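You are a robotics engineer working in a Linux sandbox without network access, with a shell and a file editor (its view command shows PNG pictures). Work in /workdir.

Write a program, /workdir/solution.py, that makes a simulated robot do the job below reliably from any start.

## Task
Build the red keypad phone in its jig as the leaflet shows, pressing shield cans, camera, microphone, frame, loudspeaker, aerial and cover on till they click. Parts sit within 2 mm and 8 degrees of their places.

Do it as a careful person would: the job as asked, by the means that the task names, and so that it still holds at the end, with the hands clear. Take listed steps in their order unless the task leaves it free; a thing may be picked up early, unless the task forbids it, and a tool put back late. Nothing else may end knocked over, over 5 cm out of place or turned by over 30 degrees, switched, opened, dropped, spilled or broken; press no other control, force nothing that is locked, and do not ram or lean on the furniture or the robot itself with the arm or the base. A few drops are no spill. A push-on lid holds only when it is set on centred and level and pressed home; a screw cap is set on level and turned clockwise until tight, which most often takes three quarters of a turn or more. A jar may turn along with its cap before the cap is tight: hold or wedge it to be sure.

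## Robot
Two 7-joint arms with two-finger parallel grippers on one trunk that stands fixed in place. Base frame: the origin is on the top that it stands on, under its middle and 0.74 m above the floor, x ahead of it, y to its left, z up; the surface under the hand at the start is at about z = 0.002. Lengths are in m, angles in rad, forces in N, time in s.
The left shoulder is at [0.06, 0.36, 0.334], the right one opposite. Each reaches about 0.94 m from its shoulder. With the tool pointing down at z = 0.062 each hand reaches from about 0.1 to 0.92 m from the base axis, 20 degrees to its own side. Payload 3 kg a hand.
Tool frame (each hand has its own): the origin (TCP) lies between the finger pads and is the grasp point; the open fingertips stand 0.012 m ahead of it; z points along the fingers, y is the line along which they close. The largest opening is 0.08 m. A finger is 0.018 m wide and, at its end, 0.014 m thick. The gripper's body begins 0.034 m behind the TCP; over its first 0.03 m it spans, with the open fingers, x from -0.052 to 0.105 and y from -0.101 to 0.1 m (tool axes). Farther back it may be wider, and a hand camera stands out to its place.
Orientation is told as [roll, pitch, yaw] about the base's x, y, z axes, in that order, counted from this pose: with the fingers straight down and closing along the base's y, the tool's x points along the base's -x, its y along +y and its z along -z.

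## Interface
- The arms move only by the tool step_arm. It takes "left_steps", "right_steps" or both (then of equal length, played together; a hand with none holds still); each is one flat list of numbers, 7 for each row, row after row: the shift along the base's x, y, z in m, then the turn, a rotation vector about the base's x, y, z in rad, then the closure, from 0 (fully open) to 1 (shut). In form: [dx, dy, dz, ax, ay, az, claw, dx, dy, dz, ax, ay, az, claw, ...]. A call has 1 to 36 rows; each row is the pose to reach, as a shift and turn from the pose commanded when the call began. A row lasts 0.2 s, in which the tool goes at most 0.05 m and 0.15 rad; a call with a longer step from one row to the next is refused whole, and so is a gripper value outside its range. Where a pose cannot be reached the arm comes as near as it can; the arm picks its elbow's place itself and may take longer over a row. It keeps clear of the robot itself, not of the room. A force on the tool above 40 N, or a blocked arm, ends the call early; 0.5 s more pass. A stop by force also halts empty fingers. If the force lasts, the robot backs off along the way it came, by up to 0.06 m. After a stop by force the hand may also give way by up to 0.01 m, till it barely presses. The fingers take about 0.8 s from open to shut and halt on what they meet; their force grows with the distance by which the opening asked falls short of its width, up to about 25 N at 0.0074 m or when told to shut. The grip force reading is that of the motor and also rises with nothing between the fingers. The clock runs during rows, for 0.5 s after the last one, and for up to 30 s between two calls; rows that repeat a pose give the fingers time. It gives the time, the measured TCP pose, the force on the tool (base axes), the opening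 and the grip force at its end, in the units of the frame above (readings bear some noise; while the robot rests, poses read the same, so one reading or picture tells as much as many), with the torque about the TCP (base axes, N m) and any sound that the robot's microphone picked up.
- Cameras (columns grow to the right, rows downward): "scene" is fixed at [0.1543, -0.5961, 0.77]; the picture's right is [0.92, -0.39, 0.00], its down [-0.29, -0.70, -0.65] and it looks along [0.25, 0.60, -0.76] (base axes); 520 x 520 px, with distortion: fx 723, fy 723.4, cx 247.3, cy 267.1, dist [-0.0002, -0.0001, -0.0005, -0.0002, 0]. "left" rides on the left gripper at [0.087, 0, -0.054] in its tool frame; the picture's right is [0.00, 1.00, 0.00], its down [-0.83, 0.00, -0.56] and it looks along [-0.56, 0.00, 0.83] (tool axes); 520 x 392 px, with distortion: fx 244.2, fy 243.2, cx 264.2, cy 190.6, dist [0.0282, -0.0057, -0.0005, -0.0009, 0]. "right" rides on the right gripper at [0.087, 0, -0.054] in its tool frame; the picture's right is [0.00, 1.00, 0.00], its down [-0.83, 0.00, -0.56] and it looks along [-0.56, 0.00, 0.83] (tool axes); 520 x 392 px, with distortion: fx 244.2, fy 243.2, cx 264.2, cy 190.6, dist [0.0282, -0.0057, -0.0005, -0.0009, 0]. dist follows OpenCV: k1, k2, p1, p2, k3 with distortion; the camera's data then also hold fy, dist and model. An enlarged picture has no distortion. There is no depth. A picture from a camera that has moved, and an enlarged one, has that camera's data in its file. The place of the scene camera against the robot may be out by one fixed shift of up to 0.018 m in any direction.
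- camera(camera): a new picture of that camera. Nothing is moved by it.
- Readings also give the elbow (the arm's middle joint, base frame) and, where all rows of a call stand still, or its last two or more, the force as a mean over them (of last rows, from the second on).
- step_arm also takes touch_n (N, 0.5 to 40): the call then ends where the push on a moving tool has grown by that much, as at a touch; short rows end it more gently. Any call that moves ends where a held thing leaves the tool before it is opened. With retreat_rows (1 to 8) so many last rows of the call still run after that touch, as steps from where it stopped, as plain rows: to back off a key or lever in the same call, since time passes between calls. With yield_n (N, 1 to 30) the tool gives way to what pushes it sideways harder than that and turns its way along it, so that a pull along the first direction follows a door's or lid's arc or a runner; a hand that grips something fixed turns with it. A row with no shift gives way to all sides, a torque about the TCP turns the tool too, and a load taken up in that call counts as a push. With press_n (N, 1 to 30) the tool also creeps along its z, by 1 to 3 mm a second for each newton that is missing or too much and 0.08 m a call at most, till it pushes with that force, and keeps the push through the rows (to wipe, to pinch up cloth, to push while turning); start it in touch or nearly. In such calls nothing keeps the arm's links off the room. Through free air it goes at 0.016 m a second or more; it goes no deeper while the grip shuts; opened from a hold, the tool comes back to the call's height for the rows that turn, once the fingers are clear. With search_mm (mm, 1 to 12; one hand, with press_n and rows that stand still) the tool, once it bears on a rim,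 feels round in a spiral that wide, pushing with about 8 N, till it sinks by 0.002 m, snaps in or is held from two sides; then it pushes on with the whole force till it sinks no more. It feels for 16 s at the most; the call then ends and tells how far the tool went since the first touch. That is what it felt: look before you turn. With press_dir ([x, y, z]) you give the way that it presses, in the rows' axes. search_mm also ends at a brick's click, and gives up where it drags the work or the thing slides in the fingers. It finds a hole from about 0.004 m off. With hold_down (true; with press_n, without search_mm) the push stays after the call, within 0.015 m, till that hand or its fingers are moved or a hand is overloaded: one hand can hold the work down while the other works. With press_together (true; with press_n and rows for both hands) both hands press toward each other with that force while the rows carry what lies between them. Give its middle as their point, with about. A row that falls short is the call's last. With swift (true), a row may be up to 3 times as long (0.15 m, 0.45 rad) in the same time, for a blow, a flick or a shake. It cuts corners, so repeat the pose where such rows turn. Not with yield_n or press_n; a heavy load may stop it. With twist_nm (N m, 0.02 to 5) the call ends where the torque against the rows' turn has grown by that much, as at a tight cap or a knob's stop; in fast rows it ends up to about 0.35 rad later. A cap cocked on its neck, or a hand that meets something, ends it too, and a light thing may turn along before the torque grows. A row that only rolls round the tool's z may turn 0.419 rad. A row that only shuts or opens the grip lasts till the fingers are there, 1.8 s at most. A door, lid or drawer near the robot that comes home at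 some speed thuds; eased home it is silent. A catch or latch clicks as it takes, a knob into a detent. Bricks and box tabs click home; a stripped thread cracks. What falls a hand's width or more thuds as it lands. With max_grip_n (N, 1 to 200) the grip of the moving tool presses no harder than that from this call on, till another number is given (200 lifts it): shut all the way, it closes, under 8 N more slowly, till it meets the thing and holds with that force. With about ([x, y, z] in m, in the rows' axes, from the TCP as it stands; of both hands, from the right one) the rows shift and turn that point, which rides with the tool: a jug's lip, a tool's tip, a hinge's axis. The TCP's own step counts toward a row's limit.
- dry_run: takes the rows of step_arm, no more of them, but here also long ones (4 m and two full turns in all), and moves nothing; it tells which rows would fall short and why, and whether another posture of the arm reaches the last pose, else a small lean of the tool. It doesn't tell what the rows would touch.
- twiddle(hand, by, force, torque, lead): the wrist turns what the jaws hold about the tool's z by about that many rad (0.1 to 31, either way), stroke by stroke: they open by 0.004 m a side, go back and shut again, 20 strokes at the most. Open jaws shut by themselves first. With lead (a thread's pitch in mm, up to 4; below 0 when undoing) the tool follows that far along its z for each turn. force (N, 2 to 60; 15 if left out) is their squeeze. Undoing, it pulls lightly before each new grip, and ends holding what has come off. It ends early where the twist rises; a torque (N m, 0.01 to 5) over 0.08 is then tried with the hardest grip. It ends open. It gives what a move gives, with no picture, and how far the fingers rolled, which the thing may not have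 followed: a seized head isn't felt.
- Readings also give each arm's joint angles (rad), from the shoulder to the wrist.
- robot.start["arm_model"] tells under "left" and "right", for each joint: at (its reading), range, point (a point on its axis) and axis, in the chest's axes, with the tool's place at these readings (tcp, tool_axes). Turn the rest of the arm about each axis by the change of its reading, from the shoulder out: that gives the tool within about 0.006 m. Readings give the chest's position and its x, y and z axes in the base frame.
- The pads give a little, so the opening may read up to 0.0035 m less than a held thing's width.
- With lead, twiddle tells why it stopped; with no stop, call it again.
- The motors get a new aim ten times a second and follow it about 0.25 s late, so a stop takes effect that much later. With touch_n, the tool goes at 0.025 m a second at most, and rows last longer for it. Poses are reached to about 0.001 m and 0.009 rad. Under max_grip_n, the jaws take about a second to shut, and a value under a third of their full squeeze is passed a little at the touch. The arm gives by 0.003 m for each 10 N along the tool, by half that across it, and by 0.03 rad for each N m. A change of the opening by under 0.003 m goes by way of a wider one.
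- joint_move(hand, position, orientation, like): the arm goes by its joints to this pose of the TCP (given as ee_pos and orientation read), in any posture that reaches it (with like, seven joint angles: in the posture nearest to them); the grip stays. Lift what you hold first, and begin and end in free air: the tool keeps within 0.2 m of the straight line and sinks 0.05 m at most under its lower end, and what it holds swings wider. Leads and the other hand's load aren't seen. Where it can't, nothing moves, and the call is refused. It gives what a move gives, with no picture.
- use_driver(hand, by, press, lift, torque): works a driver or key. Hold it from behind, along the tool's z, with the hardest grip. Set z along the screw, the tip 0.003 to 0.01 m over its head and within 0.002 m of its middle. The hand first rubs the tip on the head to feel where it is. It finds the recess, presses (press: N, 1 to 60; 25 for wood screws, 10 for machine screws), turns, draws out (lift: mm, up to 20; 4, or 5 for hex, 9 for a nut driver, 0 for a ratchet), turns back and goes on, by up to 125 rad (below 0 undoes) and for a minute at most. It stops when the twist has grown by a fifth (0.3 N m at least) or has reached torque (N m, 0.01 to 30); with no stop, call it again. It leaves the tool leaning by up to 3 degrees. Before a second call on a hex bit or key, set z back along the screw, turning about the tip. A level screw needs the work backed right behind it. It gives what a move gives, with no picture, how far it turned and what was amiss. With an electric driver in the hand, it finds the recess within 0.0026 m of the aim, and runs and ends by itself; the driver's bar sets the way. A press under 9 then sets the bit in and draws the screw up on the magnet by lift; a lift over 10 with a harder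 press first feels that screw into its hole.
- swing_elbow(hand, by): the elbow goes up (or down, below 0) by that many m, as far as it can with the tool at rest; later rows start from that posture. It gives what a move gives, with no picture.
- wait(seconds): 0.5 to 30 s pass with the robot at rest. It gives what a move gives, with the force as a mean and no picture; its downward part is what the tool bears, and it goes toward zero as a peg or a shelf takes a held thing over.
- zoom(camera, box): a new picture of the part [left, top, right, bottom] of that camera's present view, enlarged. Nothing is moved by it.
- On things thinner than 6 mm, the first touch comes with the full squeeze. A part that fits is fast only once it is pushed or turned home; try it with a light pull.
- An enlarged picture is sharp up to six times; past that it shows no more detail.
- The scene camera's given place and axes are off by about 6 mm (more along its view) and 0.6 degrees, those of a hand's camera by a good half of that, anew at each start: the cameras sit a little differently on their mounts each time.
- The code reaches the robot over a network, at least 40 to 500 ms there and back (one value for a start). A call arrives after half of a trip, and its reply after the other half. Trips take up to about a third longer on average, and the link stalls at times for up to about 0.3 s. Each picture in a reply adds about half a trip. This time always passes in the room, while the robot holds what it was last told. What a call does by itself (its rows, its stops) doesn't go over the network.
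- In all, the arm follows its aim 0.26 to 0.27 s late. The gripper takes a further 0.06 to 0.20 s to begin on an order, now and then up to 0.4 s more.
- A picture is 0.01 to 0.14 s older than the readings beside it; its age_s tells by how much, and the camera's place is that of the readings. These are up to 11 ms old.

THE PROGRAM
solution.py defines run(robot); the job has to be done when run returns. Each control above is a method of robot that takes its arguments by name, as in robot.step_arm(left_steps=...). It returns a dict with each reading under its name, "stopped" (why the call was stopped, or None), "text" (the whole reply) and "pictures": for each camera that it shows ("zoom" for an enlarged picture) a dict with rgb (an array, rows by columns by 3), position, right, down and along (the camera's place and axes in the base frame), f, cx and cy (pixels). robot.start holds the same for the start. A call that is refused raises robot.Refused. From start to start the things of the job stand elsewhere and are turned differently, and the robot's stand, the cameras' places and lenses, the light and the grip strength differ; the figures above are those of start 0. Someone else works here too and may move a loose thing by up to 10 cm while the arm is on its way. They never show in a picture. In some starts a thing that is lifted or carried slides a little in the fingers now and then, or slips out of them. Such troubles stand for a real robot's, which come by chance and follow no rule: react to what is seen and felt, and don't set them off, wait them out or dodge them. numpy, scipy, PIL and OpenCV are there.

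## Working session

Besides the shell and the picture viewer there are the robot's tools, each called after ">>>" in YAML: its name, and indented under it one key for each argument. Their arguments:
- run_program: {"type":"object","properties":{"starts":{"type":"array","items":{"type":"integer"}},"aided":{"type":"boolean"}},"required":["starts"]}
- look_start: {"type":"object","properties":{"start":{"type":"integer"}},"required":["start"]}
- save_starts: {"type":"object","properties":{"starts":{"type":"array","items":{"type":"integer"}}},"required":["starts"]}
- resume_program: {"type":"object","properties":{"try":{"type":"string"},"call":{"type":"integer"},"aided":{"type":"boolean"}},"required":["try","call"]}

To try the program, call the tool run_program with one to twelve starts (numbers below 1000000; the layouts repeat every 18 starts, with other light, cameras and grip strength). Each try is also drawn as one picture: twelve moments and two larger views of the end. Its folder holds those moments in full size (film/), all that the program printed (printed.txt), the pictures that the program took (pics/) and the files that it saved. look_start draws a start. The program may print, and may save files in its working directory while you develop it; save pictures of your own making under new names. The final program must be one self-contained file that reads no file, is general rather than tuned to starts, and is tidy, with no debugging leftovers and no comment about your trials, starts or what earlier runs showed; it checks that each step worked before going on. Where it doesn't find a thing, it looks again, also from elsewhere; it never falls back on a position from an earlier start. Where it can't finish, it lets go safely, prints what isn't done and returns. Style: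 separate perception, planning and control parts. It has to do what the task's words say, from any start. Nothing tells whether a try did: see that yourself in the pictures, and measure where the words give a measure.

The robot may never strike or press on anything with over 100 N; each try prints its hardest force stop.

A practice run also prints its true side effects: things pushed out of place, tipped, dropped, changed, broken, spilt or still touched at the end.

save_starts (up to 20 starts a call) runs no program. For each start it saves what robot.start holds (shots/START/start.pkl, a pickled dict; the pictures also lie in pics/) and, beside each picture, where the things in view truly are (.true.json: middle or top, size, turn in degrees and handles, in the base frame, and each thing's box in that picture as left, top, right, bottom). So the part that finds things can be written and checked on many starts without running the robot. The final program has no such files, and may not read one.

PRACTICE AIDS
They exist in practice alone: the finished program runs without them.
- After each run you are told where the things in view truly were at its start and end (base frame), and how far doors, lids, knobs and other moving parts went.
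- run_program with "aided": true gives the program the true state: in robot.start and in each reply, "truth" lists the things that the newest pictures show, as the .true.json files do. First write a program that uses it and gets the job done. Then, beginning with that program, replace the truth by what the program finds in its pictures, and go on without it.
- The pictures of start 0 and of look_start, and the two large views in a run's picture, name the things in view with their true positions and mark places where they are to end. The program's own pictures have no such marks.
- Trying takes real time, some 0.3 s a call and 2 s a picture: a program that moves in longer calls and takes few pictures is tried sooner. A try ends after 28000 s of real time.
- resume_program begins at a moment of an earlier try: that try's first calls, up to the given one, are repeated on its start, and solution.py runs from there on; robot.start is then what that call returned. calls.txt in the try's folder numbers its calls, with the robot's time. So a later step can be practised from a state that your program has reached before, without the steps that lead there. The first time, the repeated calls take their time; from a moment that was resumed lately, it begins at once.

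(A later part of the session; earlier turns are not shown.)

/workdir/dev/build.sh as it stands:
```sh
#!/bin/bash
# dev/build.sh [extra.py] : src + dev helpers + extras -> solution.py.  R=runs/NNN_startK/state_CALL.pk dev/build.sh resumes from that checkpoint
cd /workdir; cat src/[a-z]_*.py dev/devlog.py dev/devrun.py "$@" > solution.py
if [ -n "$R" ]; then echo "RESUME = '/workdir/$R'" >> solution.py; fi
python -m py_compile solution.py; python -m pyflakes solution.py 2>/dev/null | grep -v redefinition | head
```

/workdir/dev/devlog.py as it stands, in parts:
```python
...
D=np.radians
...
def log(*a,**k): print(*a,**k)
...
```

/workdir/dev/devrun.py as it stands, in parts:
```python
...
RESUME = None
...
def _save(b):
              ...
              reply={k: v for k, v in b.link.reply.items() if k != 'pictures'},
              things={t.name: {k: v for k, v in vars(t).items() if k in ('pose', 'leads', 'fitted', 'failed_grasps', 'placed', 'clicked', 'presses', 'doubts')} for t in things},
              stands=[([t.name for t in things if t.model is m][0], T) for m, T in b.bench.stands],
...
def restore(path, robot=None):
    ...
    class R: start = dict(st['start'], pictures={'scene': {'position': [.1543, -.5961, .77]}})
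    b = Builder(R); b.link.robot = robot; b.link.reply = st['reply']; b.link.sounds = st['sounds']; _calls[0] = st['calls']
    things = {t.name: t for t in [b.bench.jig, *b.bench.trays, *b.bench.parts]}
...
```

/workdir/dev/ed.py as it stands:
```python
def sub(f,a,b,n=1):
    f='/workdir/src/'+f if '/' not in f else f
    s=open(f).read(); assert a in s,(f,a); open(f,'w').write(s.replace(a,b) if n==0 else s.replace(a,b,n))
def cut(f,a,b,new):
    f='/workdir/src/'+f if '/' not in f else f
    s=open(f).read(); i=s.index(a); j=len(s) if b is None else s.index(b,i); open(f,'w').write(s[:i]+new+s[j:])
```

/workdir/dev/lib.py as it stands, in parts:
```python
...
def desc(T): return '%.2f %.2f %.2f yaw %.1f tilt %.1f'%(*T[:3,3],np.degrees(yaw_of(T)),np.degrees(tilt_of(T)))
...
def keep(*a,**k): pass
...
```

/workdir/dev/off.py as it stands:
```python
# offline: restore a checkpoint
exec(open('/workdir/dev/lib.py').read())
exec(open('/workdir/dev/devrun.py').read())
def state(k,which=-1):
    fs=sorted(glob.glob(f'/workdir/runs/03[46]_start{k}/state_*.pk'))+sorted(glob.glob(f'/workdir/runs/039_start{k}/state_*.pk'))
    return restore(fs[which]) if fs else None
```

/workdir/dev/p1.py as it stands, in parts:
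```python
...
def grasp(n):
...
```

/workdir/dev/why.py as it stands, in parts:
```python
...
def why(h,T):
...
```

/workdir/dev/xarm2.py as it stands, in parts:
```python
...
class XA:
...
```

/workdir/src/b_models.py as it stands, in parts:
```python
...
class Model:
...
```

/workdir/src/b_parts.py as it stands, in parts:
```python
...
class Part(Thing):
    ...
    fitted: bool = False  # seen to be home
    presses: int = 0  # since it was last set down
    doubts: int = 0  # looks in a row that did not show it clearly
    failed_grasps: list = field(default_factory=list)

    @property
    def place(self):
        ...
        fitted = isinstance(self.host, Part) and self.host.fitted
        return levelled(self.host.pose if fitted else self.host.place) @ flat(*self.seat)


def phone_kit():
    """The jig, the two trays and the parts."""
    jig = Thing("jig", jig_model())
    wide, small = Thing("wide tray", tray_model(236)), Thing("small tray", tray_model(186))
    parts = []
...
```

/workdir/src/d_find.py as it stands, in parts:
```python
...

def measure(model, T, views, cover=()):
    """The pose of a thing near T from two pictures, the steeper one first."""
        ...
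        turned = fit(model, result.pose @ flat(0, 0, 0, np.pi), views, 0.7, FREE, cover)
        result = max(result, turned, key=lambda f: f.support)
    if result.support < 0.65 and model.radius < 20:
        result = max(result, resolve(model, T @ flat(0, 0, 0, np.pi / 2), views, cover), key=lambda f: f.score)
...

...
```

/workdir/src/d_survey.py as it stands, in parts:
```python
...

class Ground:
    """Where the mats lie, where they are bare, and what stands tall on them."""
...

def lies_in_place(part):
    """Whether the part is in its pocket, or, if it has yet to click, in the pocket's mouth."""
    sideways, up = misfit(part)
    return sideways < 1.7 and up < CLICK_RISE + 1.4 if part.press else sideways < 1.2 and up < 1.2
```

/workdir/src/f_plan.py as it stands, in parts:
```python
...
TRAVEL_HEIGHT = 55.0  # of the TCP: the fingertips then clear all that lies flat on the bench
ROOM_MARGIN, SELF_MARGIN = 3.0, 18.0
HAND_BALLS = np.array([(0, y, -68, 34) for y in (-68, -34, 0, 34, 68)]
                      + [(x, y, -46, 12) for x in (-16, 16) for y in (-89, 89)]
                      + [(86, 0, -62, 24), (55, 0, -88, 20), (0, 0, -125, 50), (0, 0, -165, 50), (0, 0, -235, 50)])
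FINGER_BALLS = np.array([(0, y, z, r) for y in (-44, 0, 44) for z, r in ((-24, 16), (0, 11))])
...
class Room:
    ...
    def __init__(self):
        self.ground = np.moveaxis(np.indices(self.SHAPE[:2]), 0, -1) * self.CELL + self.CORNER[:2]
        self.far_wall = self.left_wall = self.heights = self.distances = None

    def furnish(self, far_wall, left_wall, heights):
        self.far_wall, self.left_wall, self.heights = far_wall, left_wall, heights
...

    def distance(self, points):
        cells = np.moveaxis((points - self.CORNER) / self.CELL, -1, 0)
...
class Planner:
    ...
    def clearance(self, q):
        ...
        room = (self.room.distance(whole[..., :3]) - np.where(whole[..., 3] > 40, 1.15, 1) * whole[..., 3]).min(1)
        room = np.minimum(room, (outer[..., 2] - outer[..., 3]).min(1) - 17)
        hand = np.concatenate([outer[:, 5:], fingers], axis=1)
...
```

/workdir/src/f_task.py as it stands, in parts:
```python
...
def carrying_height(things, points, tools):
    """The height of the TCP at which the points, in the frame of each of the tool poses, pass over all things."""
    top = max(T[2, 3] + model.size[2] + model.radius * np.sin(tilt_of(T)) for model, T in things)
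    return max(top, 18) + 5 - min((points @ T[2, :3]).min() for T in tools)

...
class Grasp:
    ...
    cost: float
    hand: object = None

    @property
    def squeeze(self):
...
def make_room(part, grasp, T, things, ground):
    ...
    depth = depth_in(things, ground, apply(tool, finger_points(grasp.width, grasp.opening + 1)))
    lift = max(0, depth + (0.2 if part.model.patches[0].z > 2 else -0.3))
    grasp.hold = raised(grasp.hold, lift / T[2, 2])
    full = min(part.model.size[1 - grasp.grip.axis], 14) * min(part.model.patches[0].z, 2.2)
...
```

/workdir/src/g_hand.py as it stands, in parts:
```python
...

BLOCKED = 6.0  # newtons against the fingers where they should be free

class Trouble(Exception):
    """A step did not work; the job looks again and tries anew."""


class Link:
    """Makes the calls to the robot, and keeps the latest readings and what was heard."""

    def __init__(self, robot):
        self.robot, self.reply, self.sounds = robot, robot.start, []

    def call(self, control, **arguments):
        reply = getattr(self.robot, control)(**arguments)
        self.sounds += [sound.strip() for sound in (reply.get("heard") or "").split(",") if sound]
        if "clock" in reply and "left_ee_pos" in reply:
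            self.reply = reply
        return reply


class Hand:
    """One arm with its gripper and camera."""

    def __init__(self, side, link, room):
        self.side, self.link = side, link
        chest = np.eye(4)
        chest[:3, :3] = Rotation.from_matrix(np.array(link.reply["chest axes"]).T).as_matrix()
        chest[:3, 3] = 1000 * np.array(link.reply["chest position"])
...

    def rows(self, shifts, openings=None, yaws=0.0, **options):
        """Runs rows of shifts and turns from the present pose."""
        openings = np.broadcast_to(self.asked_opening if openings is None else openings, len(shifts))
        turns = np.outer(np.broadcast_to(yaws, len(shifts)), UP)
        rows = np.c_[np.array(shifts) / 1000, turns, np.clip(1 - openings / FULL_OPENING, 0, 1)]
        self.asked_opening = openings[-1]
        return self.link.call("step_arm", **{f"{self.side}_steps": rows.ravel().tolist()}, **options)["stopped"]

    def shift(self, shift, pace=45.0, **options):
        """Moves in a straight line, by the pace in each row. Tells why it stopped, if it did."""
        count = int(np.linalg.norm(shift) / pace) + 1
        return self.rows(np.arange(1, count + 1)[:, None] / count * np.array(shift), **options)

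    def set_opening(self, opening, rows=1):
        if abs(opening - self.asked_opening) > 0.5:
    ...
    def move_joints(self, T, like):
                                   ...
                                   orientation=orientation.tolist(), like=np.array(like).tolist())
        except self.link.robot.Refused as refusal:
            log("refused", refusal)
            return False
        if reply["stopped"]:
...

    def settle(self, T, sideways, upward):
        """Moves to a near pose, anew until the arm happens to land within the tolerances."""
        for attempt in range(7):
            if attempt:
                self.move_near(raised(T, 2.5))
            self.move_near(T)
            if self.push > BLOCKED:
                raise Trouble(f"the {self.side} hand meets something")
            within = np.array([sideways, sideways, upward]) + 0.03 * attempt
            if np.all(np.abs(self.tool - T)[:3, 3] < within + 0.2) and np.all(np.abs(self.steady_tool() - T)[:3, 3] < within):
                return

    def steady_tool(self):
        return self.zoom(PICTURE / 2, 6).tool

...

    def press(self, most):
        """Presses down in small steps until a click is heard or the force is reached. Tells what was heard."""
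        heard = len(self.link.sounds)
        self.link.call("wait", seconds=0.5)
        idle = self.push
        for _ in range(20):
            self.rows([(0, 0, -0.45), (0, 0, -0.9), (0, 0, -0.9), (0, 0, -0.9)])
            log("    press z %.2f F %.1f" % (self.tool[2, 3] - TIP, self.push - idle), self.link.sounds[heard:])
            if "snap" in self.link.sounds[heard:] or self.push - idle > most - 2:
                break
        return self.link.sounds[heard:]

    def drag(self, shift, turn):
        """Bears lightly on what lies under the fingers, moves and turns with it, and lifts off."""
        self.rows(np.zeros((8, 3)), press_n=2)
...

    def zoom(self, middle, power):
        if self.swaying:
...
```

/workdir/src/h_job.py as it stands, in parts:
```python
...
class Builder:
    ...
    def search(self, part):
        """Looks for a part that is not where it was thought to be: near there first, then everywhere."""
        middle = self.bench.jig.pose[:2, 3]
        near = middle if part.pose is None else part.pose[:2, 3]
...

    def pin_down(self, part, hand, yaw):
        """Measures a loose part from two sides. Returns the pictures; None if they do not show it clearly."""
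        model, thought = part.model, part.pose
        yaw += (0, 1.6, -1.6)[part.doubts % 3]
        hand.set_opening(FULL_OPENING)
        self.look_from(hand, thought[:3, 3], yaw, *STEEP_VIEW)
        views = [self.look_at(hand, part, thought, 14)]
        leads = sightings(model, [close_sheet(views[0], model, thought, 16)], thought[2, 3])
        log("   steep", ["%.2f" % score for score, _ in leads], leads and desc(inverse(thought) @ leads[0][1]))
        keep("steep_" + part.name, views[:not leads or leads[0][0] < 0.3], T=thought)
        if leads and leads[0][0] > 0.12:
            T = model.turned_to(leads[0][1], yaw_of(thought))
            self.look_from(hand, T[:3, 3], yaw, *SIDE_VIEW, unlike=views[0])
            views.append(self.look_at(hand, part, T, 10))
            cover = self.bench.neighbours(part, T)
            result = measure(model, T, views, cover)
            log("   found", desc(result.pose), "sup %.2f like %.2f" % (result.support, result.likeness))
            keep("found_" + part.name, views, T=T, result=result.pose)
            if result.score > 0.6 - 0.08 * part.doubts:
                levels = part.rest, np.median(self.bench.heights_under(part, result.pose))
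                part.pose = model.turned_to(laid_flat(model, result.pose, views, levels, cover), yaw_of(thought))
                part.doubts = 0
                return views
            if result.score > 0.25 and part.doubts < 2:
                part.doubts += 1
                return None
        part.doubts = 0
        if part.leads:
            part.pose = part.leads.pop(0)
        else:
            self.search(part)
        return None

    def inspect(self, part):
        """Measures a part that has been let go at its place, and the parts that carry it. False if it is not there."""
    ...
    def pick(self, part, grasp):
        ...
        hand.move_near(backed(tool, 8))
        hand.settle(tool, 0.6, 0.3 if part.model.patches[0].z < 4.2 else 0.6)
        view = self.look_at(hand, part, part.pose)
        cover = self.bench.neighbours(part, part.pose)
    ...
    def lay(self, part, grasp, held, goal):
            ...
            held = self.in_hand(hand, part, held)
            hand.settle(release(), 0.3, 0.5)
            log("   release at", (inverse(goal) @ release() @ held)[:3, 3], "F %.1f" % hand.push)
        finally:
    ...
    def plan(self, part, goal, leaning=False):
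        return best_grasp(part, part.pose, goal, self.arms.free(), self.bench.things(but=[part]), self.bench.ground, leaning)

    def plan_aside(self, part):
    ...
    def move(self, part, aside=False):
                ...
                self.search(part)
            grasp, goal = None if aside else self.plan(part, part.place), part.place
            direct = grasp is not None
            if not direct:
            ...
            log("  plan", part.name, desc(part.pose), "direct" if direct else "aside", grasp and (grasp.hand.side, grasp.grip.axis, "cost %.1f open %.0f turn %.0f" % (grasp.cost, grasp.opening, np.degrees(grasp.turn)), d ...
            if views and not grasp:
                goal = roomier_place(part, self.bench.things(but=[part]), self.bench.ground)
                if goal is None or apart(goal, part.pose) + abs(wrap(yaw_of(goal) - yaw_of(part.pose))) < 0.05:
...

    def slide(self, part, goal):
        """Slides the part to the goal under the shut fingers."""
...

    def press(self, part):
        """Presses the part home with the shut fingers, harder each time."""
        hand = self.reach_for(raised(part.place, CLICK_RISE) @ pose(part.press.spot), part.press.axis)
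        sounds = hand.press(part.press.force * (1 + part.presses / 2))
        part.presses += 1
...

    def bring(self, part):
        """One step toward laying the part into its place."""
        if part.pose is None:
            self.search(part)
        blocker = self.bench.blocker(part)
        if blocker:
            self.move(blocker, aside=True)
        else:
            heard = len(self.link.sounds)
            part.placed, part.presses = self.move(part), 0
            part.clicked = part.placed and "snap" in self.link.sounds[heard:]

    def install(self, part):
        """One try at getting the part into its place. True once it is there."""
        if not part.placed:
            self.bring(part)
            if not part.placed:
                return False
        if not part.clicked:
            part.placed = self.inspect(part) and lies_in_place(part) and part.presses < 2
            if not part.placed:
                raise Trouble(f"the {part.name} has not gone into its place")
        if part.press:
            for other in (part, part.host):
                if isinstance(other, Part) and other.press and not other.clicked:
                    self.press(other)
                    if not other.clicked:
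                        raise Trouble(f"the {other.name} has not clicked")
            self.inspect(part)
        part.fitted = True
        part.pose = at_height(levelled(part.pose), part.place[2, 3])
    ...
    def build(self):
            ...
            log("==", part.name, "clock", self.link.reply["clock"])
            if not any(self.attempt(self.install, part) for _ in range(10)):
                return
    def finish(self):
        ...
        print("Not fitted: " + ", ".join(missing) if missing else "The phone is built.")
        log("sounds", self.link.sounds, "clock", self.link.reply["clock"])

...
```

View /workdir/tmp/a.png

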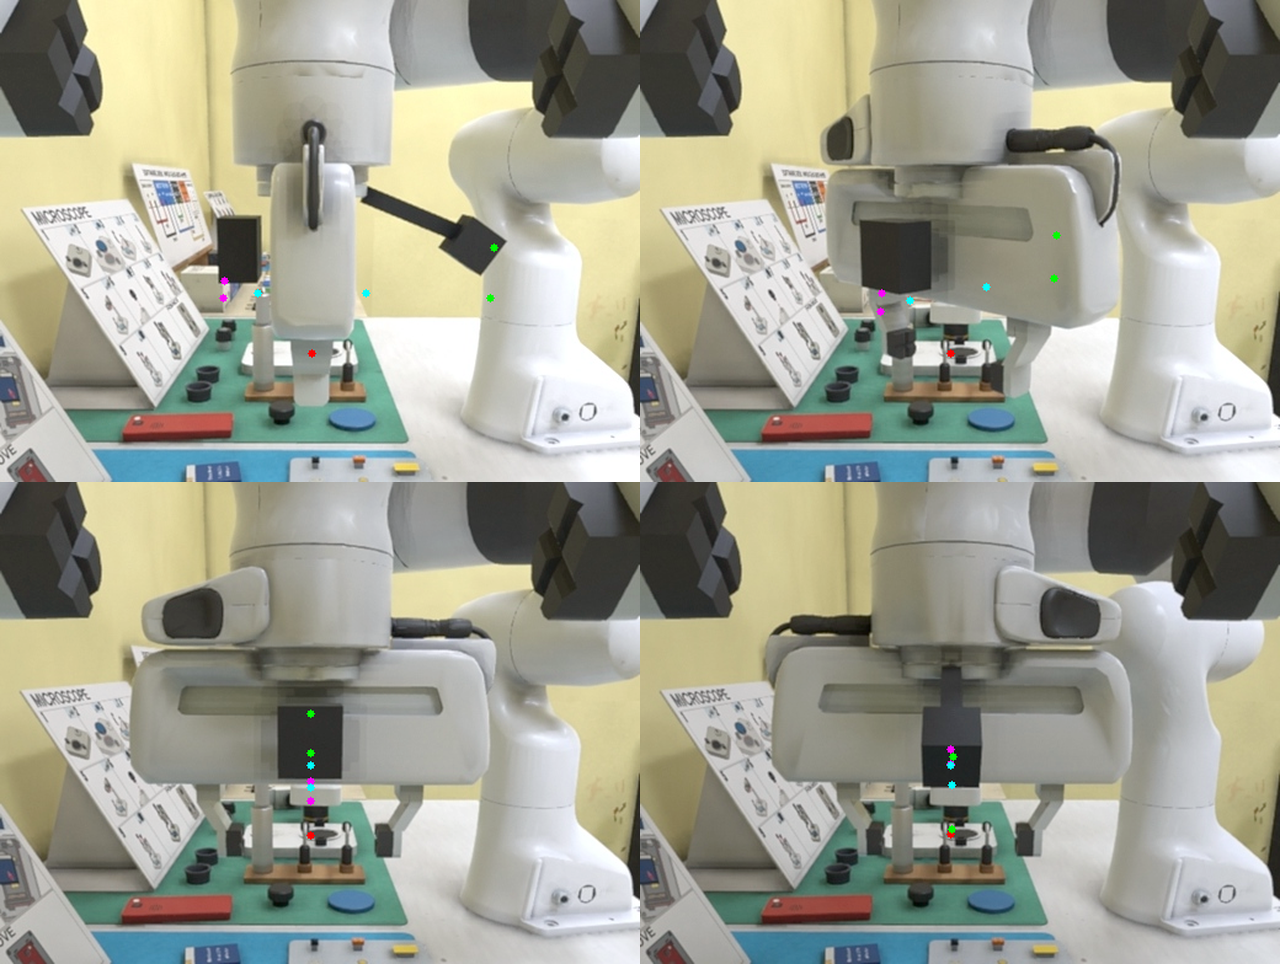

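```bash
cd /workdir
cat > tmp/e.py <<'EOF'
exec(open('/workdir/dev/ed.py').read())
sub('f_plan.py','''                      + [(86, 0, -62, 24), (55, 0, -88, 20), (0, 0, -125, 50), (0, 0, -165, 50), (0, 0, -235, 50)])''',
'''                      + [(90, 0, -64, 23), (55, 0, -88, 20), (-38, 0, -61, 22), (0, -64, -128, 28)]
                      + [(0, 0, -125, 50), (0, 0, -165, 50), (0, 0, -235, 50)])''')
cut('g_hand.py','    def rows(self','    def set_opening','''    def rows(self, shifts, openings=None, yaws=0.0, **options):
        """Runs rows of shifts and turns from the present pose. Tells why it stopped, if it did."""
        openings = np.broadcast_to(self.asked_opening if openings is None else openings, len(shifts))
        turns = np.outer(np.broadcast_to(yaws, len(shifts)), UP)
        rows = np.c_[np.array(shifts) / 1000, turns, np.clip(1 - openings / FULL_OPENING, 0, 1)]
        self.asked_opening = openings[-1]
        return self.link.call("step_arm", **{f"{self.side}_steps": rows.ravel().tolist()}, **options)["stopped"]

    def shift(self, shift, pace=45.0, **options):
        """Moves in a straight line, by about the pace in each row."""
        count = min(int(np.linalg.norm(shift) / pace) + 1, MOST_ROWS)
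        return self.rows(np.arange(1, count + 1)[:, None] / count * np.array(shift), **options)

''')
sub('g_hand.py','''BLOCKED = 6.0 ''','''MOST_ROWS = 36
BLOCKED = 6.0 ''')
sub('g_hand.py','''    """A step did not work; the job looks again and tries anew."""
''','''    """A step did not work; the job looks again and tries anew."""


class Refusal(Trouble):
    """The robot has not carried out a call."""
''')
sub('g_hand.py','''        reply = getattr(self.robot, control)(**arguments)
''','''        try:
            reply = getattr(self.robot, control)(**arguments)
        except self.robot.Refused as refusal:
            raise Refusal(f"{control} was refused: {refusal}") from None
''')
sub('g_hand.py','''        except self.link.robot.Refused as refusal:
            log("refused", refusal)
''','''        except Refusal:
            log("refused")
''')
cut('g_hand.py','    def settle(self','    def steady_tool','''    def settle(self, T, sideways, upward):
        """Comes down to a near pose, anew until the arm lands within the tolerances. False if it meets something."""
        for attempt in range(7):
            self.move_near(raised(T, 2.5))
            if self.push < BLOCKED:
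                self.move_near(T)
            if self.push >= BLOCKED:
                return False
            within = np.array([sideways, sideways, upward]) + 0.03 * attempt
            if np.all(np.abs(self.tool - T)[:3, 3] < within + 0.2) and np.all(np.abs(self.steady_tool() - T)[:3, 3] < within):
                break
        return True

''')
cut('g_hand.py','    def drag(self','    def zoom','''    def touch_down(self, force):
        """Sinks till the fingertips bear on what lies under them."""
        self.rows(np.zeros((8, 3)), press_n=force, press_dir=[0, 0, -1])
        log("    touch z %.2f F %.1f" % (self.tool[2, 3] - TIP, self.push))

    def drag(self, shift, turn, wiggle=0.0):
        """Bears lightly on what lies under the fingers, moves and turns with it, and lifts off."""
        self.touch_down(2)
        shares, angles = np.r_[np.linspace(0, 1, 22), np.ones(MOST_ROWS - 22)], np.linspace(0, 2 * np.pi, 10)
        shifts = np.outer(shares, shift)
        shifts[22:32, :2] += wiggle * np.c_[np.cos(angles), np.sin(angles)]
        self.rows(shifts, yaws=turn * shares**1.5, press_n=2, press_dir=[0, 0, -1])
        log("    drag z %.2f F %.1f" % (self.tool[2, 3] - TIP, self.push))
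        self.shift((0, 0, 8), pace=4)

''')
# grasps
sub('f_task.py','''    hand: object = None
''','''    hand: object = None
    grounded: bool = False  # the part is so thin that the fingertips must touch what it lies on
''')
sub('f_task.py','''    lift = max(0, depth + (0.2 if part.model.patches[0].z > 2 else -0.3))
''','''    grasp.grounded = part.model.patches[0].z < 2 and depth > -0.3
    lift = depth - 0.1 if grasp.grounded else max(0, depth + 0.3)
''')
sub('h_job.py','''        hand.settle(tool, 0.6, 0.3 if part.model.patches[0].z < 4.2 else 0.6)
''','''        if not hand.settle(raised(tool, 1.3 * grasp.grounded), 0.6, 0.3 if 2 < part.model.patches[0].z < 4.2 else 0.6):
            raise Trouble(f"the fingers meet something beside the {part.name}")
        if grasp.grounded:
            hand.touch_down(1)
''')
sub('h_job.py','''            hand.settle(release(), 0.3, 0.5)
''','''            if not any(hand.settle(raised(release(), spare), 0.3, 0.5) for spare in (0, 1.2, 2.4)):
                raise Trouble(f"the {part.name} meets something")
''')
sub('h_job.py','''            grasp, goal = None if aside else self.plan(part, part.place), part.place
''','''            grasp, goal = None if aside else self.plan(part, part.mouth), part.mouth
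''')
sub('b_parts.py','''        return levelled(self.host.pose if fitted else self.host.place) @ flat(*self.seat)
''','''        return levelled(self.host.pose if fitted else self.host.place) @ flat(*self.seat)

    @property
    def mouth(self):
        """Where it is let go."""
        return raised(self.place, CLICK_RISE - 0.7 if self.press else 0)
''')
sub('b_parts.py','''    presses: int = 0  # since it was last set down
    doubts: int = 0  # looks in a row that did not show it clearly
''','''    presses: int = 0  # since it was last set down
    nudges: int = 0
    misses: int = 0  # looks in a row that did not show it clearly
    doubts: int = 0  # such looks at the place where it is now thought to be
''')
cut('d_survey.py','def lies_in_place',None,'''def lies_in_place(part):
    """Whether the part is in its pocket, or, if it has yet to click, in the pocket's mouth."""
    sideways, up = misfit(part)
    slack = 0.25 * min(part.nudges, 2)
    return sideways < 1.7 and up < CLICK_RISE + 1.4 if part.press else max(sideways, up) < 1.2 + slack


def lies_near_place(part):
    sideways, up = misfit(part)
    return sideways < 3.5 and up < 5


''')
cut('h_job.py','    def pin_down','    def inspect','''    def pin_down(self, part, hand, yaw):
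        """Measures a loose part from two sides. Returns the pictures; None if they do not show it clearly."""
        model, thought = part.model, part.pose
        yaw += (0, 1.6, -1.6)[part.misses % 3]
        hand.set_opening(FULL_OPENING)
        self.look_from(hand, thought[:3, 3], yaw, STEEP_VIEW[0], max(STEEP_VIEW[1], model.radius / 260))
        views = [self.look_at(hand, part, thought, 14)]
        as_thought = fit(model, thought, views)
        leads = sightings(model, [close_sheet(views[0], model, thought, 16)], thought[2, 3])
        merit, T = max([(as_thought.score**3, as_thought.pose), *leads], key=lambda lead: lead[0])
        log("   steep %.2f" % as_thought.score**3, ["%.2f" % score for score, _ in leads], desc(inverse(thought) @ T))
        keep("steep_" + part.name, views[:merit < 0.3], T=thought)
        score = 0.0
        if merit > 0.12:
            T = model.turned_to(T, yaw_of(thought))
            self.look_from(hand, T[:3, 3], yaw, *SIDE_VIEW, unlike=views[0])
            views.append(self.look_at(hand, part, T, 10))
            cover = self.bench.neighbours(part, T)
            result = measure(model, T, views, cover)
            score = result.score
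            log("   found", desc(result.pose), "sup %.2f like %.2f" % (result.support, result.likeness))
            keep("found_" + part.name, views, T=T, result=result.pose)
            if score > 0.6 - 0.07 * part.doubts:
                levels = part.rest, np.median(self.bench.heights_under(part, result.pose))
                part.pose = model.turned_to(laid_flat(model, result.pose, views, levels, cover), yaw_of(thought))
                part.misses, part.doubts, part.leads = 0, 0, []
                return views
        part.misses += 1
        part.doubts = (part.doubts + 1) % 3 if score > 0.25 + 0.15 * part.doubts else 0
        if not part.doubts:
            self.search(part)
        return None

''')
sub('h_job.py','''        """Looks for a part that is not where it was thought to be: near there first, then everywhere."""
''','''        """Takes the next lead for a part that is not where it was thought to be, or looks for new ones."""
        if part.leads:
            part.pose = part.leads.pop(0)
            return
''')
sub('h_job.py','''            if views and not grasp:
''','''            if views and not grasp and lies_near_place(part):
                self.nudge(part)
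                return True
            if views and not grasp:
''')
cut('h_job.py','    def slide(self','    def press(self','''    def slide(self, part, goal, wiggle=0.0):
        """Slides the part to the goal under the shut fingers."""
        start = levelled(part.pose)
        spot = part.press.spot if part.press else (0, 0, part.model.size[2])
        hand = self.reach_for(start @ pose(spot), np.argmax(part.model.size[:2]))
        hand.drag((goal[:3, 3] - start[:3, 3]) * [1, 1, 0], wrap(yaw_of(goal) - yaw_of(start)), wiggle)
        part.pose = goal

    def nudge(self, part):
        """Eases a part that lies on the rim of its pocket into it."""
        part.pose = part.model.turned_to(part.pose, yaw_of(part.place))
        self.slide(part, part.place, wiggle=0.8)
        part.nudges, part.presses = part.nudges + 1, 0

''')
cut('h_job.py','    def bring(self','        if part.press:','''    def bring(self, part):
        """One step toward laying the part into its place."""
        if part.pose is None:
            self.search(part)
        blocker = self.bench.blocker(part)
        if blocker:
            self.move(blocker, aside=True)
        else:
            part.placed, part.presses = self.move(part), 0

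    def install(self, part):
        """One try at getting the part into its place. True once it is there."""
        if not part.placed:
            self.bring(part)
            if not part.placed:
                return False
        part.clicked = part.clicked or "snap" in self.link.sounds[part.heard_before:]
        if not part.clicked:
            seen = self.inspect(part)
            if not seen or not lies_in_place(part) or part.presses > 1:
                part.placed = seen and lies_near_place(part) and part.nudges % 3 < 2
                if not part.placed:
                    part.nudges += seen
                    raise Trouble(f"the {part.name} has not gone into its place")
                self.nudge(part)
                return False
''')
sub('h_job.py','''        part.clicked = part.clicked or "snap" in self.link.sounds[part.heard_before:]
''','''        part.clicked = part.clicked or self.link.has_heard("snap")
''')
sub('g_hand.py','''        return reply


class Hand''','''        return reply

    def has_heard(self, sound):
        """Whether the sound has come since this was last asked."""
        heard = sound in self.fresh
        self.fresh.discard(sound)
        return heard


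class Hand''')
sub('g_hand.py','''        self.robot, self.reply, self.sounds = robot, robot.start, []
''','''        self.robot, self.reply, self.sounds = robot, robot.start, set()
''')
sub('g_hand.py','''        self.sounds += [sound.strip() for sound in (reply.get("heard") or "").split(",") if sound]
''','''        self.sounds.update(sound.strip() for sound in (reply.get("heard") or "").split(","))
''')
sub('g_hand.py','''        heard = sound in self.fresh
        self.fresh.discard(sound)
''','''        heard = sound in self.sounds
        self.sounds.discard(sound)
''')
cut('g_hand.py','    def press(self, most)','    def touch_down','''    def press(self, most):
        """Presses down in small steps until the force is reached or a click is heard. Tells whether one was."""
        self.link.call("wait", seconds=0.5)
        idle = self.push
        for _ in range(20):
            self.rows([(0, 0, -0.45), (0, 0, -0.9), (0, 0, -0.9), (0, 0, -0.9)])
            log("    press z %.2f F %.1f" % (self.tool[2, 3] - TIP, self.push - idle))
            if self.link.has_heard("snap"):
                return True
            if self.push - idle > most - 2:
                break
        return False

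''')
cut('h_job.py','        sounds = hand.press(','    def bring','''        part.clicked = hand.press(part.press.force * (1 + part.presses / 2))
        part.presses += 1
        hand.shift((0, 0, 8), pace=4)

''')
cut('h_job.py','        if part.press:\n            for other','        part.fitted = True','''        if part.press and not part.clicked:
            self.press(part)
            if not part.clicked:
                raise Trouble(f"the {part.name} has not clicked")
        self.secure_host(part)
        if part.press:
            self.inspect(part)
''')
sub('h_job.py','''    def bring(self''','''    def secure_host(self, part):
        """Presses the part's host home again if it has been heard to pop."""
        host = part.host
        if self.link.has_heard("pop") and isinstance(host, Part) and host.press:
            host.clicked, host.presses = False, 0
        if isinstance(host, Part) and host.press and not host.clicked and host.presses < 3:
            self.press(host)
            if not host.clicked:
                raise Trouble(f"the {host.name} has not clicked")

    def bring(self''')
sub('h_job.py','''            if not any(self.attempt(self.install, part) for _ in range(10)):''','''            self.link.has_heard("snap")
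            if not any(self.attempt(self.install, part) for _ in range(16)):''')
sub('h_job.py','''        log("sounds", self.link.sounds, "clock", self.link.reply["clock"])''','''        log("clock", self.link.reply["clock"])''')
sub('d_find.py','''        result = max(result, turned, key=lambda f: f.support)
''','''        result = max(result, turned, key=lambda f: f.support + corner_likeness(model, f.pose, views[0]))
''')
sub('d_find.py','''def measure(model''','''def corner_likeness(model, T, view):
    """How well the corners show the thing's colour; it tells which way a cut corner points."""
    body = model.patches[0]
    pixels = view.project(apply(T, np.c_[0.92 * body.outline, np.full(len(body.outline), body.z)]))
    return float(colour_match(view.sample(pixels[None])[0], model.colours[0]).mean())


def measure(model''')
sub('/workdir/dev/devrun.py',"b.link.sounds = st['sounds']","b.link.sounds = set() if isinstance(st['sounds'], list) else st['sounds']")
sub('/workdir/dev/devrun.py',"'presses', 'doubts')","'presses', 'doubts', 'nudges', 'misses', 'guise_name')")
EOF
python tmp/e.py && dev/build.sh && sed -n '/def install/,/def attempt/p' src/h_job.py
```

```text
    def install(self, part):
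        """One try at getting the part into its place. True once it is there."""
        if not part.placed:
            self.bring(part)
            if not part.placed:
                return False
        part.clicked = part.clicked or self.link.has_heard("snap")
        if not part.clicked:
            seen = self.inspect(part)
            if not seen or not lies_in_place(part) or part.presses > 1:
                part.placed = seen and lies_near_place(part) and part.nudges % 3 < 2
                if not part.placed:
                    part.nudges += seen
                    raise Trouble(f"the {part.name} has not gone into its place")
                self.nudge(part)
                return False
        if part.press and not part.clicked:
            self.press(part)
            if not part.clicked:
                raise Trouble(f"the {part.name} has not clicked")
        self.secure_host(part)
        if part.press:
            self.inspect(part)
        part.fitted = True
        part.pose = at_height(levelled(part.pose), part.place[2, 3])
        return True

    def attempt(self, step, *arguments):
```

```bash
cd /workdir && cat > tmp/e.py <<'EOF'
exec(open('/workdir/dev/ed.py').read())
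cut('h_job.py','    def install(self','    def attempt','''    def seat(self, part):
        """Checks a part that was let go at its place. Tells whether it lies well; if not, it is eased in or given up."""
        seen = self.inspect(part)
        if seen and lies_in_place(part) and part.presses < 2:
            return True
        part.placed = seen and lies_near_place(part) and part.nudges % 3 < 2
        if part.placed:
            self.nudge(part)
        else:
            part.nudges += seen
            print(f"the {part.name} has not gone into its place")
        return False

    def install(self, part):
        """One try at getting the part into its place. True once it is there."""
        if not part.placed:
            self.bring(part)
        if not part.placed:
            return False
        part.clicked = part.clicked or self.link.has_heard("snap") and part.press is not None
        if not part.clicked and not self.seat(part):
            return False
        self.secure_host(part)
        if part.press:
            if not part.clicked:
                self.press(part)
            self.secure_host(part)
            if self.inspect(part) and misfit(part)[1] > CLICK_RISE - 0.3:
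                self.press(part, check=False)
                self.secure_host(part)
        part.fitted = True
        part.pose = at_height(levelled(part.pose), part.place[2, 3])
        return True

''')
cut('h_job.py','    def press(self, part)','    def bring','''    def press(self, part, check=True):
        """Presses the part home with the shut fingers, harder each time."""
        hand = self.reach_for(raised(part.place, CLICK_RISE) @ pose(part.press.spot), part.press.axis)
        part.clicked = hand.press(part.press.force * (1 + part.presses / 2)) or not check
        part.presses = 0 if part.clicked else part.presses + 1
        hand.shift((0, 0, 8), pace=4)
        if not part.clicked:
            raise Trouble(f"the {part.name} has not clicked")

    def secure_host(self, part):
        """Presses the part's host home again if it has been heard to pop."""
        host = part.host
        if isinstance(host, Part) and host.press and (self.link.has_heard("pop") or not host.clicked):
            host.clicked = False
            self.press(host, check=host.presses < 2)

''')
EOF
python tmp/e.py; dev/build.sh; cat > tmp/v.py <<'EOF'
exec(open('/workdir/dev/off.py').read()); exec(open('/workdir/dev/why.py').read())
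b=restore('runs/041_start7/state_0422.pk'); P={p.name:p for p in b.bench.parts}; p=P['large shield can']; p.failed_grasps=[]
print(desc(p.pose), [desc(pose(h.planner.kinematics.shoulder)) for h in b.arms.hands]); b.arms.free()
things=b.bench.things(but=[p])
for g in leaning_grasps(p):
    sh=make_room(p,g,p.pose,things,b.bench.ground); T=g.tool_at(p.pose)
    r=[why(h,T) for h in b.arms.hands]
    if max(r[0][0],r[1][0])>-40: print(g.grip.axis,'sh %.2f cost %.1f'%(sh,g.cost),'z',T[:3,2].round(2),'x',T[:3,0].round(1),'L %.0f %s'%r[0],'| R %.0f %s'%(r[1][0],r[1][1].split(' q')[0]))
EOF
python tmp/v.py
```

```text
142.77 276.13 -0.00 yaw -143.9 tilt 0.0 ['59.76 359.92 333.90 yaw 0.0 tilt 0.0', '60.04 -360.08 333.90 yaw 0.0 tilt 0.0']
0 sh 0.38 cost 10.4 z [-0.29  0.4  -0.87] x [-0.5  0.7  0.5] L -36 room 6 stand -36 q [ 0.4  0.7  0.6  2.7  2.4 -0.5 -2.3] | R -46 room 1 other -46
0 sh 0.37 cost 11.6 z [-0.42  0.57 -0.71] x [-0.4  0.6  0.7] L -12 room -12 stand -5 mast -4 q [-0.3 -1.5  2.1  2.8  1.4  1.8 -1. ] | R -15 room -14 other -15
0 sh 0.95 cost 2.5 z [ 0. -0. -1.] x [ 0.6 -0.8  0. ] L -29 stand -29 q [ 0.3  0.3  0.2  3.  -2.8  0.2 -0.8] | R -39 room -9 other -39
0 sh 0.44 cost 8.6 z [-0.15  0.21 -0.97] x [ 0.6 -0.8 -0.3] L -16 room 9 stand -16 q [ 0.7  0.4  0.5  3.   2.  -0.1  1.5] | R -26 room 9 mast 4 other -26
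0 sh 0.38 cost 10.4 z [-0.29  0.4  -0.87] x [ 0.5 -0.7 -0.5] L -19 room -19 stand 5 mast -7 q [-1.7 -0.8  2.4  2.7 -2.3 -0.5 -1. ] | R -19 room -19 other -15
```

```bash
cd /workdir && cat > tmp/e.py <<'EOF'
exec(open('/workdir/dev/ed.py').read())
sub('f_plan.py','(90, 0, -64, 23)','(92, 0, -65, 21)')
sub('f_plan.py','''        self.far_wall = self.left_wall = self.heights = self.distances = None
''','''        self.far_wall = self.left_wall = self.heights = self.distances = None
        self.clutter = np.full(self.SHAPE[:2], CLUTTER)
''')
sub('f_plan.py','''ROOM_MARGIN, SELF_MARGIN = 3.0, 18.0
''','''ROOM_MARGIN, SELF_MARGIN = 3.0, 18.0
CLUTTER = 17.0  # the height of things that lie about
''')
sub('f_plan.py','''    def distance(self, points):''','''    def strew(self, things, ground):
        """Notes the height of what lies flat on the bench, and a ball's radius round it."""
        self.clutter = np.where(ground.green_mat[ground.cell_of(self.ground)], CLUTTER, MAT_TOP)
        for model, T in things:
            near = covers(model, T, self.ground, 22)
            self.clutter[near] = np.maximum(self.clutter[near], top_of(model, T))

    def over_clutter(self, points):
        cells = np.moveaxis((points - self.CORNER)[..., :2] / self.CELL, -1, 0)
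        return points[..., 2] - map_coordinates(self.clutter, cells, order=0, mode="nearest")

    def distance(self, points):''')
sub('f_plan.py','''(outer[..., 2] - outer[..., 3]).min(1) - 17)''','''(self.room.over_clutter(outer[..., :3]) - outer[..., 3]).min(1))''')
sub('f_task.py','''    top = max(T[2, 3] + model.size[2] + model.radius * np.sin(tilt_of(T)) for model, T in things)
''','''    top = max(top_of(model, T) for model, T in things)
''')
sub('d_survey.py','''class Ground:''','''def top_of(model, T):
    return T[2, 3] + model.size[2] + model.radius * np.sin(tilt_of(T))


class Ground:''')
sub('h_job.py','''        return best_grasp(part, part.pose, goal, self.arms.free(), self.bench.things(but=[part]), self.bench.ground, leaning)
''','''        things = self.bench.things(but=[part])
        self.room.strew(things, self.bench.ground)
        return best_grasp(part, part.pose, goal, self.arms.free(), things, self.bench.ground, leaning)
''')
EOF
python tmp/e.py; cat > dev/x1.py <<'EOF'

def run(robot):
    b = restore(RESUME, robot); bench = b.bench; out = []
    b.room.strew(bench.things(), bench.ground)
    L, Rh = b.arms.hands
    first = True
    for hand, centre, ang in ((L, (60, 360), -45), (Rh, (60, 360), -45), (Rh, (60, 360), -80), (Rh, (0, 0), 20), (L, (0, 0), 30), (L, (60, 360), 0)):
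        b.arms.use(hand); u = np.array([np.cos(D(ang)), np.sin(D(ang)), 0])
        for rel, lean in ((180, 0), (180, -15), (180, -28), (0, 45), (90, 0), (135, 0)):
            # rel 180: camera points away from the centre
            T = flat(*(np.array([*centre, 0]) + 230 * u)[:2], 60, D(ang + rel)) @ pose(turn=(0, D(lean), 0)) @ FINGERS_DOWN
            try:
                hand.set_opening(30); hand.go(T)
            except Trouble as t: log(hand.side, centre, ang, rel, lean, t); continue
            rows = np.array([[*(-u * (20 + 4.5 * k) / 1000 + [0, 0, -min(.045, .02 * (k + 1))]), 0, 0, 0, .62] for k in range(36)])
            r = robot.dry_run(**{hand.side + '_steps': rows.ravel().tolist()})
            if first: log(r['text']); first = False
            log(hand.side, centre, ang, rel, lean, '|', str(r.get(hand.side + ' hand would fall short'))[:230])
            out.append(dict(side=hand.side, T=hand.tool, q=hand.joints, other=b.arms.other(hand).joints, rows=rows, text=r['text']))
    pickle.dump(out, open('dry.pk', 'wb'))
    b.finish()
EOF
ls runs/041_start7/*.pk | head -2; R=runs/041_start7/state_0112.pk dev/build.sh dev/x1.py
```

```text
runs/041_start7/state_0112.pk
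runs/041_start7/state_0137.pk
```

>>> resume_program:
  try: "041_start7"
  call: 112
  aided: true

```text
start 7: the program ran to its end; ended at 326 s after 91 calls; force stops 0; side effects: none; picture: runs/044_start7/film.png
truly, at the start (base frame, m): front shell middle [0.423, 0.701, 0.006], turned 90.0 degrees; display middle [0.205, 0.594, 0.015], turned -120.0 degrees; earpiece middle [0.364, 0.31, 0.015], turned -100.0 degrees; circuit board middle [0.241, 0.668, 0.015], turned -114.0 degrees; vibration motor middle [0.303, 0.227, 0.015], turned -100.0 degrees; earphone jack middle [0.295, 0.184, 0.016], turned -100.0 degrees; torch module middle [0.272, 0.328, 0.016], turned -100.0 degrees; sim card middle [0.25, 0.204, 0.013], turned -100.0 degrees; phone battery middle [0.438, 0.218, 0.006], turned 12.0 degrees; large shield can middle [0.142, 0.276, 0.001], turned 36.0 degrees; small shield can middle [0.348, 0.217, 0.012], turned -100.0 degrees; phone camera middle [0.341, 0.176, 0.016], turned -100.0 degrees; microphone middle [0.319, 0.322, 0.014], turned -100.0 degrees; inner frame middle [0.382, 0.562, 0.005], turned 15.0 degrees; round loudspeaker middle [0.311, 0.276, 0.016], turned -100.0 degrees; aerial middle [0.261, 0.267, 0.015], turned -100.0 degrees
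truly, at the end (base frame, m): front shell middle [0.423, 0.701, 0.006], turned 90.0 degrees; display middle [0.205, 0.594, 0.015], turned -120.0 degrees; earpiece middle [0.364, 0.31, 0.015], turned -100.0 degrees; circuit board middle [0.241, 0.668, 0.015], turned -114.0 degrees; vibration motor middle [0.303, 0.227, 0.015], turned -100.0 degrees; earphone jack middle [0.295, 0.184, 0.016], turned -100.0 degrees; torch module middle [0.272, 0.328, 0.016], turned -100.0 degrees; sim card middle [0.25, 0.204, 0.013], turned -100.0 degrees; phone battery middle [0.438, 0.218, 0.006], turned 12.0 degrees; large shield can middle [0.142, 0.276, 0.001], turned 36.0 degrees; small shield can middle [0.348, 0.217, 0.012], turned -100.0 degrees; phone camera middle [0.341, 0.176, 0.016], turned -100.0 degrees; microphone middle [0.319, 0.322, 0.014], turned -100.0 degrees; inner frame middle [0.382, 0.562, 0.005], turned 15.0 degrees; round loudspeaker middle [0.311, 0.276, 0.016], turned -100.0 degrees; aerial middle [0.261, 0.267, 0.015], turned -100.0 degrees
ned by [-0.262, 0.454, 0.0] rad about the base axes)
left (0, 0) 30 180 -28 | row 36 (row 36: the arm would meet the robot's body; short by 0.006 m and 0.0 rad; no clear posture reaches the last pose from here; it does with the tool turned by [-0.122, 0.227, 0.0] rad about the base axes)
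refused
refused
refused
refused
left (0, 0) 30 0 45 | None
left (0, 0) 30 90 0 | row 18, 19, 20, 21, 22, 23, 24, 25, 26, 27, 28, 29, 30, 31, 32, 33, 34, 35, 36 (row 18: the arm would meet the robot's body; short by 0.007 m and 0.0 rad; no clear posture reaches the last pose from here)
left (0, 0) 30 135 0 | row 28, 29, 30, 31, 32, 33, 34, 35, 36 (row 28: the arm would meet the robot's body; short by 0.004 m and 0.0 rad; no clear posture reaches the last pose from here)
left (60, 360) 0 180 0 | row 15, 16, 17, 18, 19, 20, 21, 22, 23, 24, 25, 26, 27, 28, 29, 30, 31, 32, 33, 34, 35, 36 (row 15: the arm would meet the robot's body; short by 0.007 m and 0.0 rad; no clear posture reaches the last pose from here)
left (60, 360) 0 180 -15 | row 17, 18, 19, 20, 21, 22, 23, 24, 25, 26, 27, 28, 29, 30, 31, 32, 33, 34, 35, 36 (row 17: the arm would meet the robot's body; short by 0.004 m and 0.0 rad; no clear posture reaches the last pose from here)
left (60, 360) 0 180 -28 | row 15, 16, 17, 18, 19, 20, 21, 22, 23, 24, 25, 26, 27, 28, 29, 30, 31, 32, 33, 34, 35, 36 (row 15: joint 4, 7 at its end (1 is at the shoulder); short by 0.007 m and 0.0 rad; no clear posture reaches the last pose from here)
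left (60, 360) 0 0 45 | row 19, 20, 21, 22, 23, 24, 25, 26, 27, 28, 29, 30, 31, 32, 33, 34, 35, 36 (row 19: the arm would meet the robot's body; short by 0.007 m and 0.0 rad; no clear posture reaches the last pose from here)
refused
refused
refused
refused
left (60, 360) 0 90 0 | row 4, 5, 6, 7, 8, 9, 10, 11, 12, 13, 14, 15, 16, 17, 18, 19, 20, 21, 22, 23, 24, 25, 26, 27, 28, 29, 30, 31, 32, 33, 34, 35, 36 (row 4: the arm would meet the robot's body; short by 0.006 m and 0.0 rad; no clear posture reaches t
left (60, 360) 0 135 0 | row 9, 10, 11, 12, 13, 14, 15, 16, 17, 18, 19, 20, 21, 22, 23, 24, 25, 26, 27, 28, 29, 30, 31, 32, 33, 34, 35, 36 (row 9: the arm would meet the robot's body; short by 0.003 m and 0.0 rad; no clear posture reaches the last pose fr
Not fitted: front shell, earpiece, display, keypad, circuit board, small shield can, large shield can, microphone, camera, inner frame, aerial, vibration motor, loudspeaker, SIM card, torch, earphone jack, battery, back cover
clock 325.7
```

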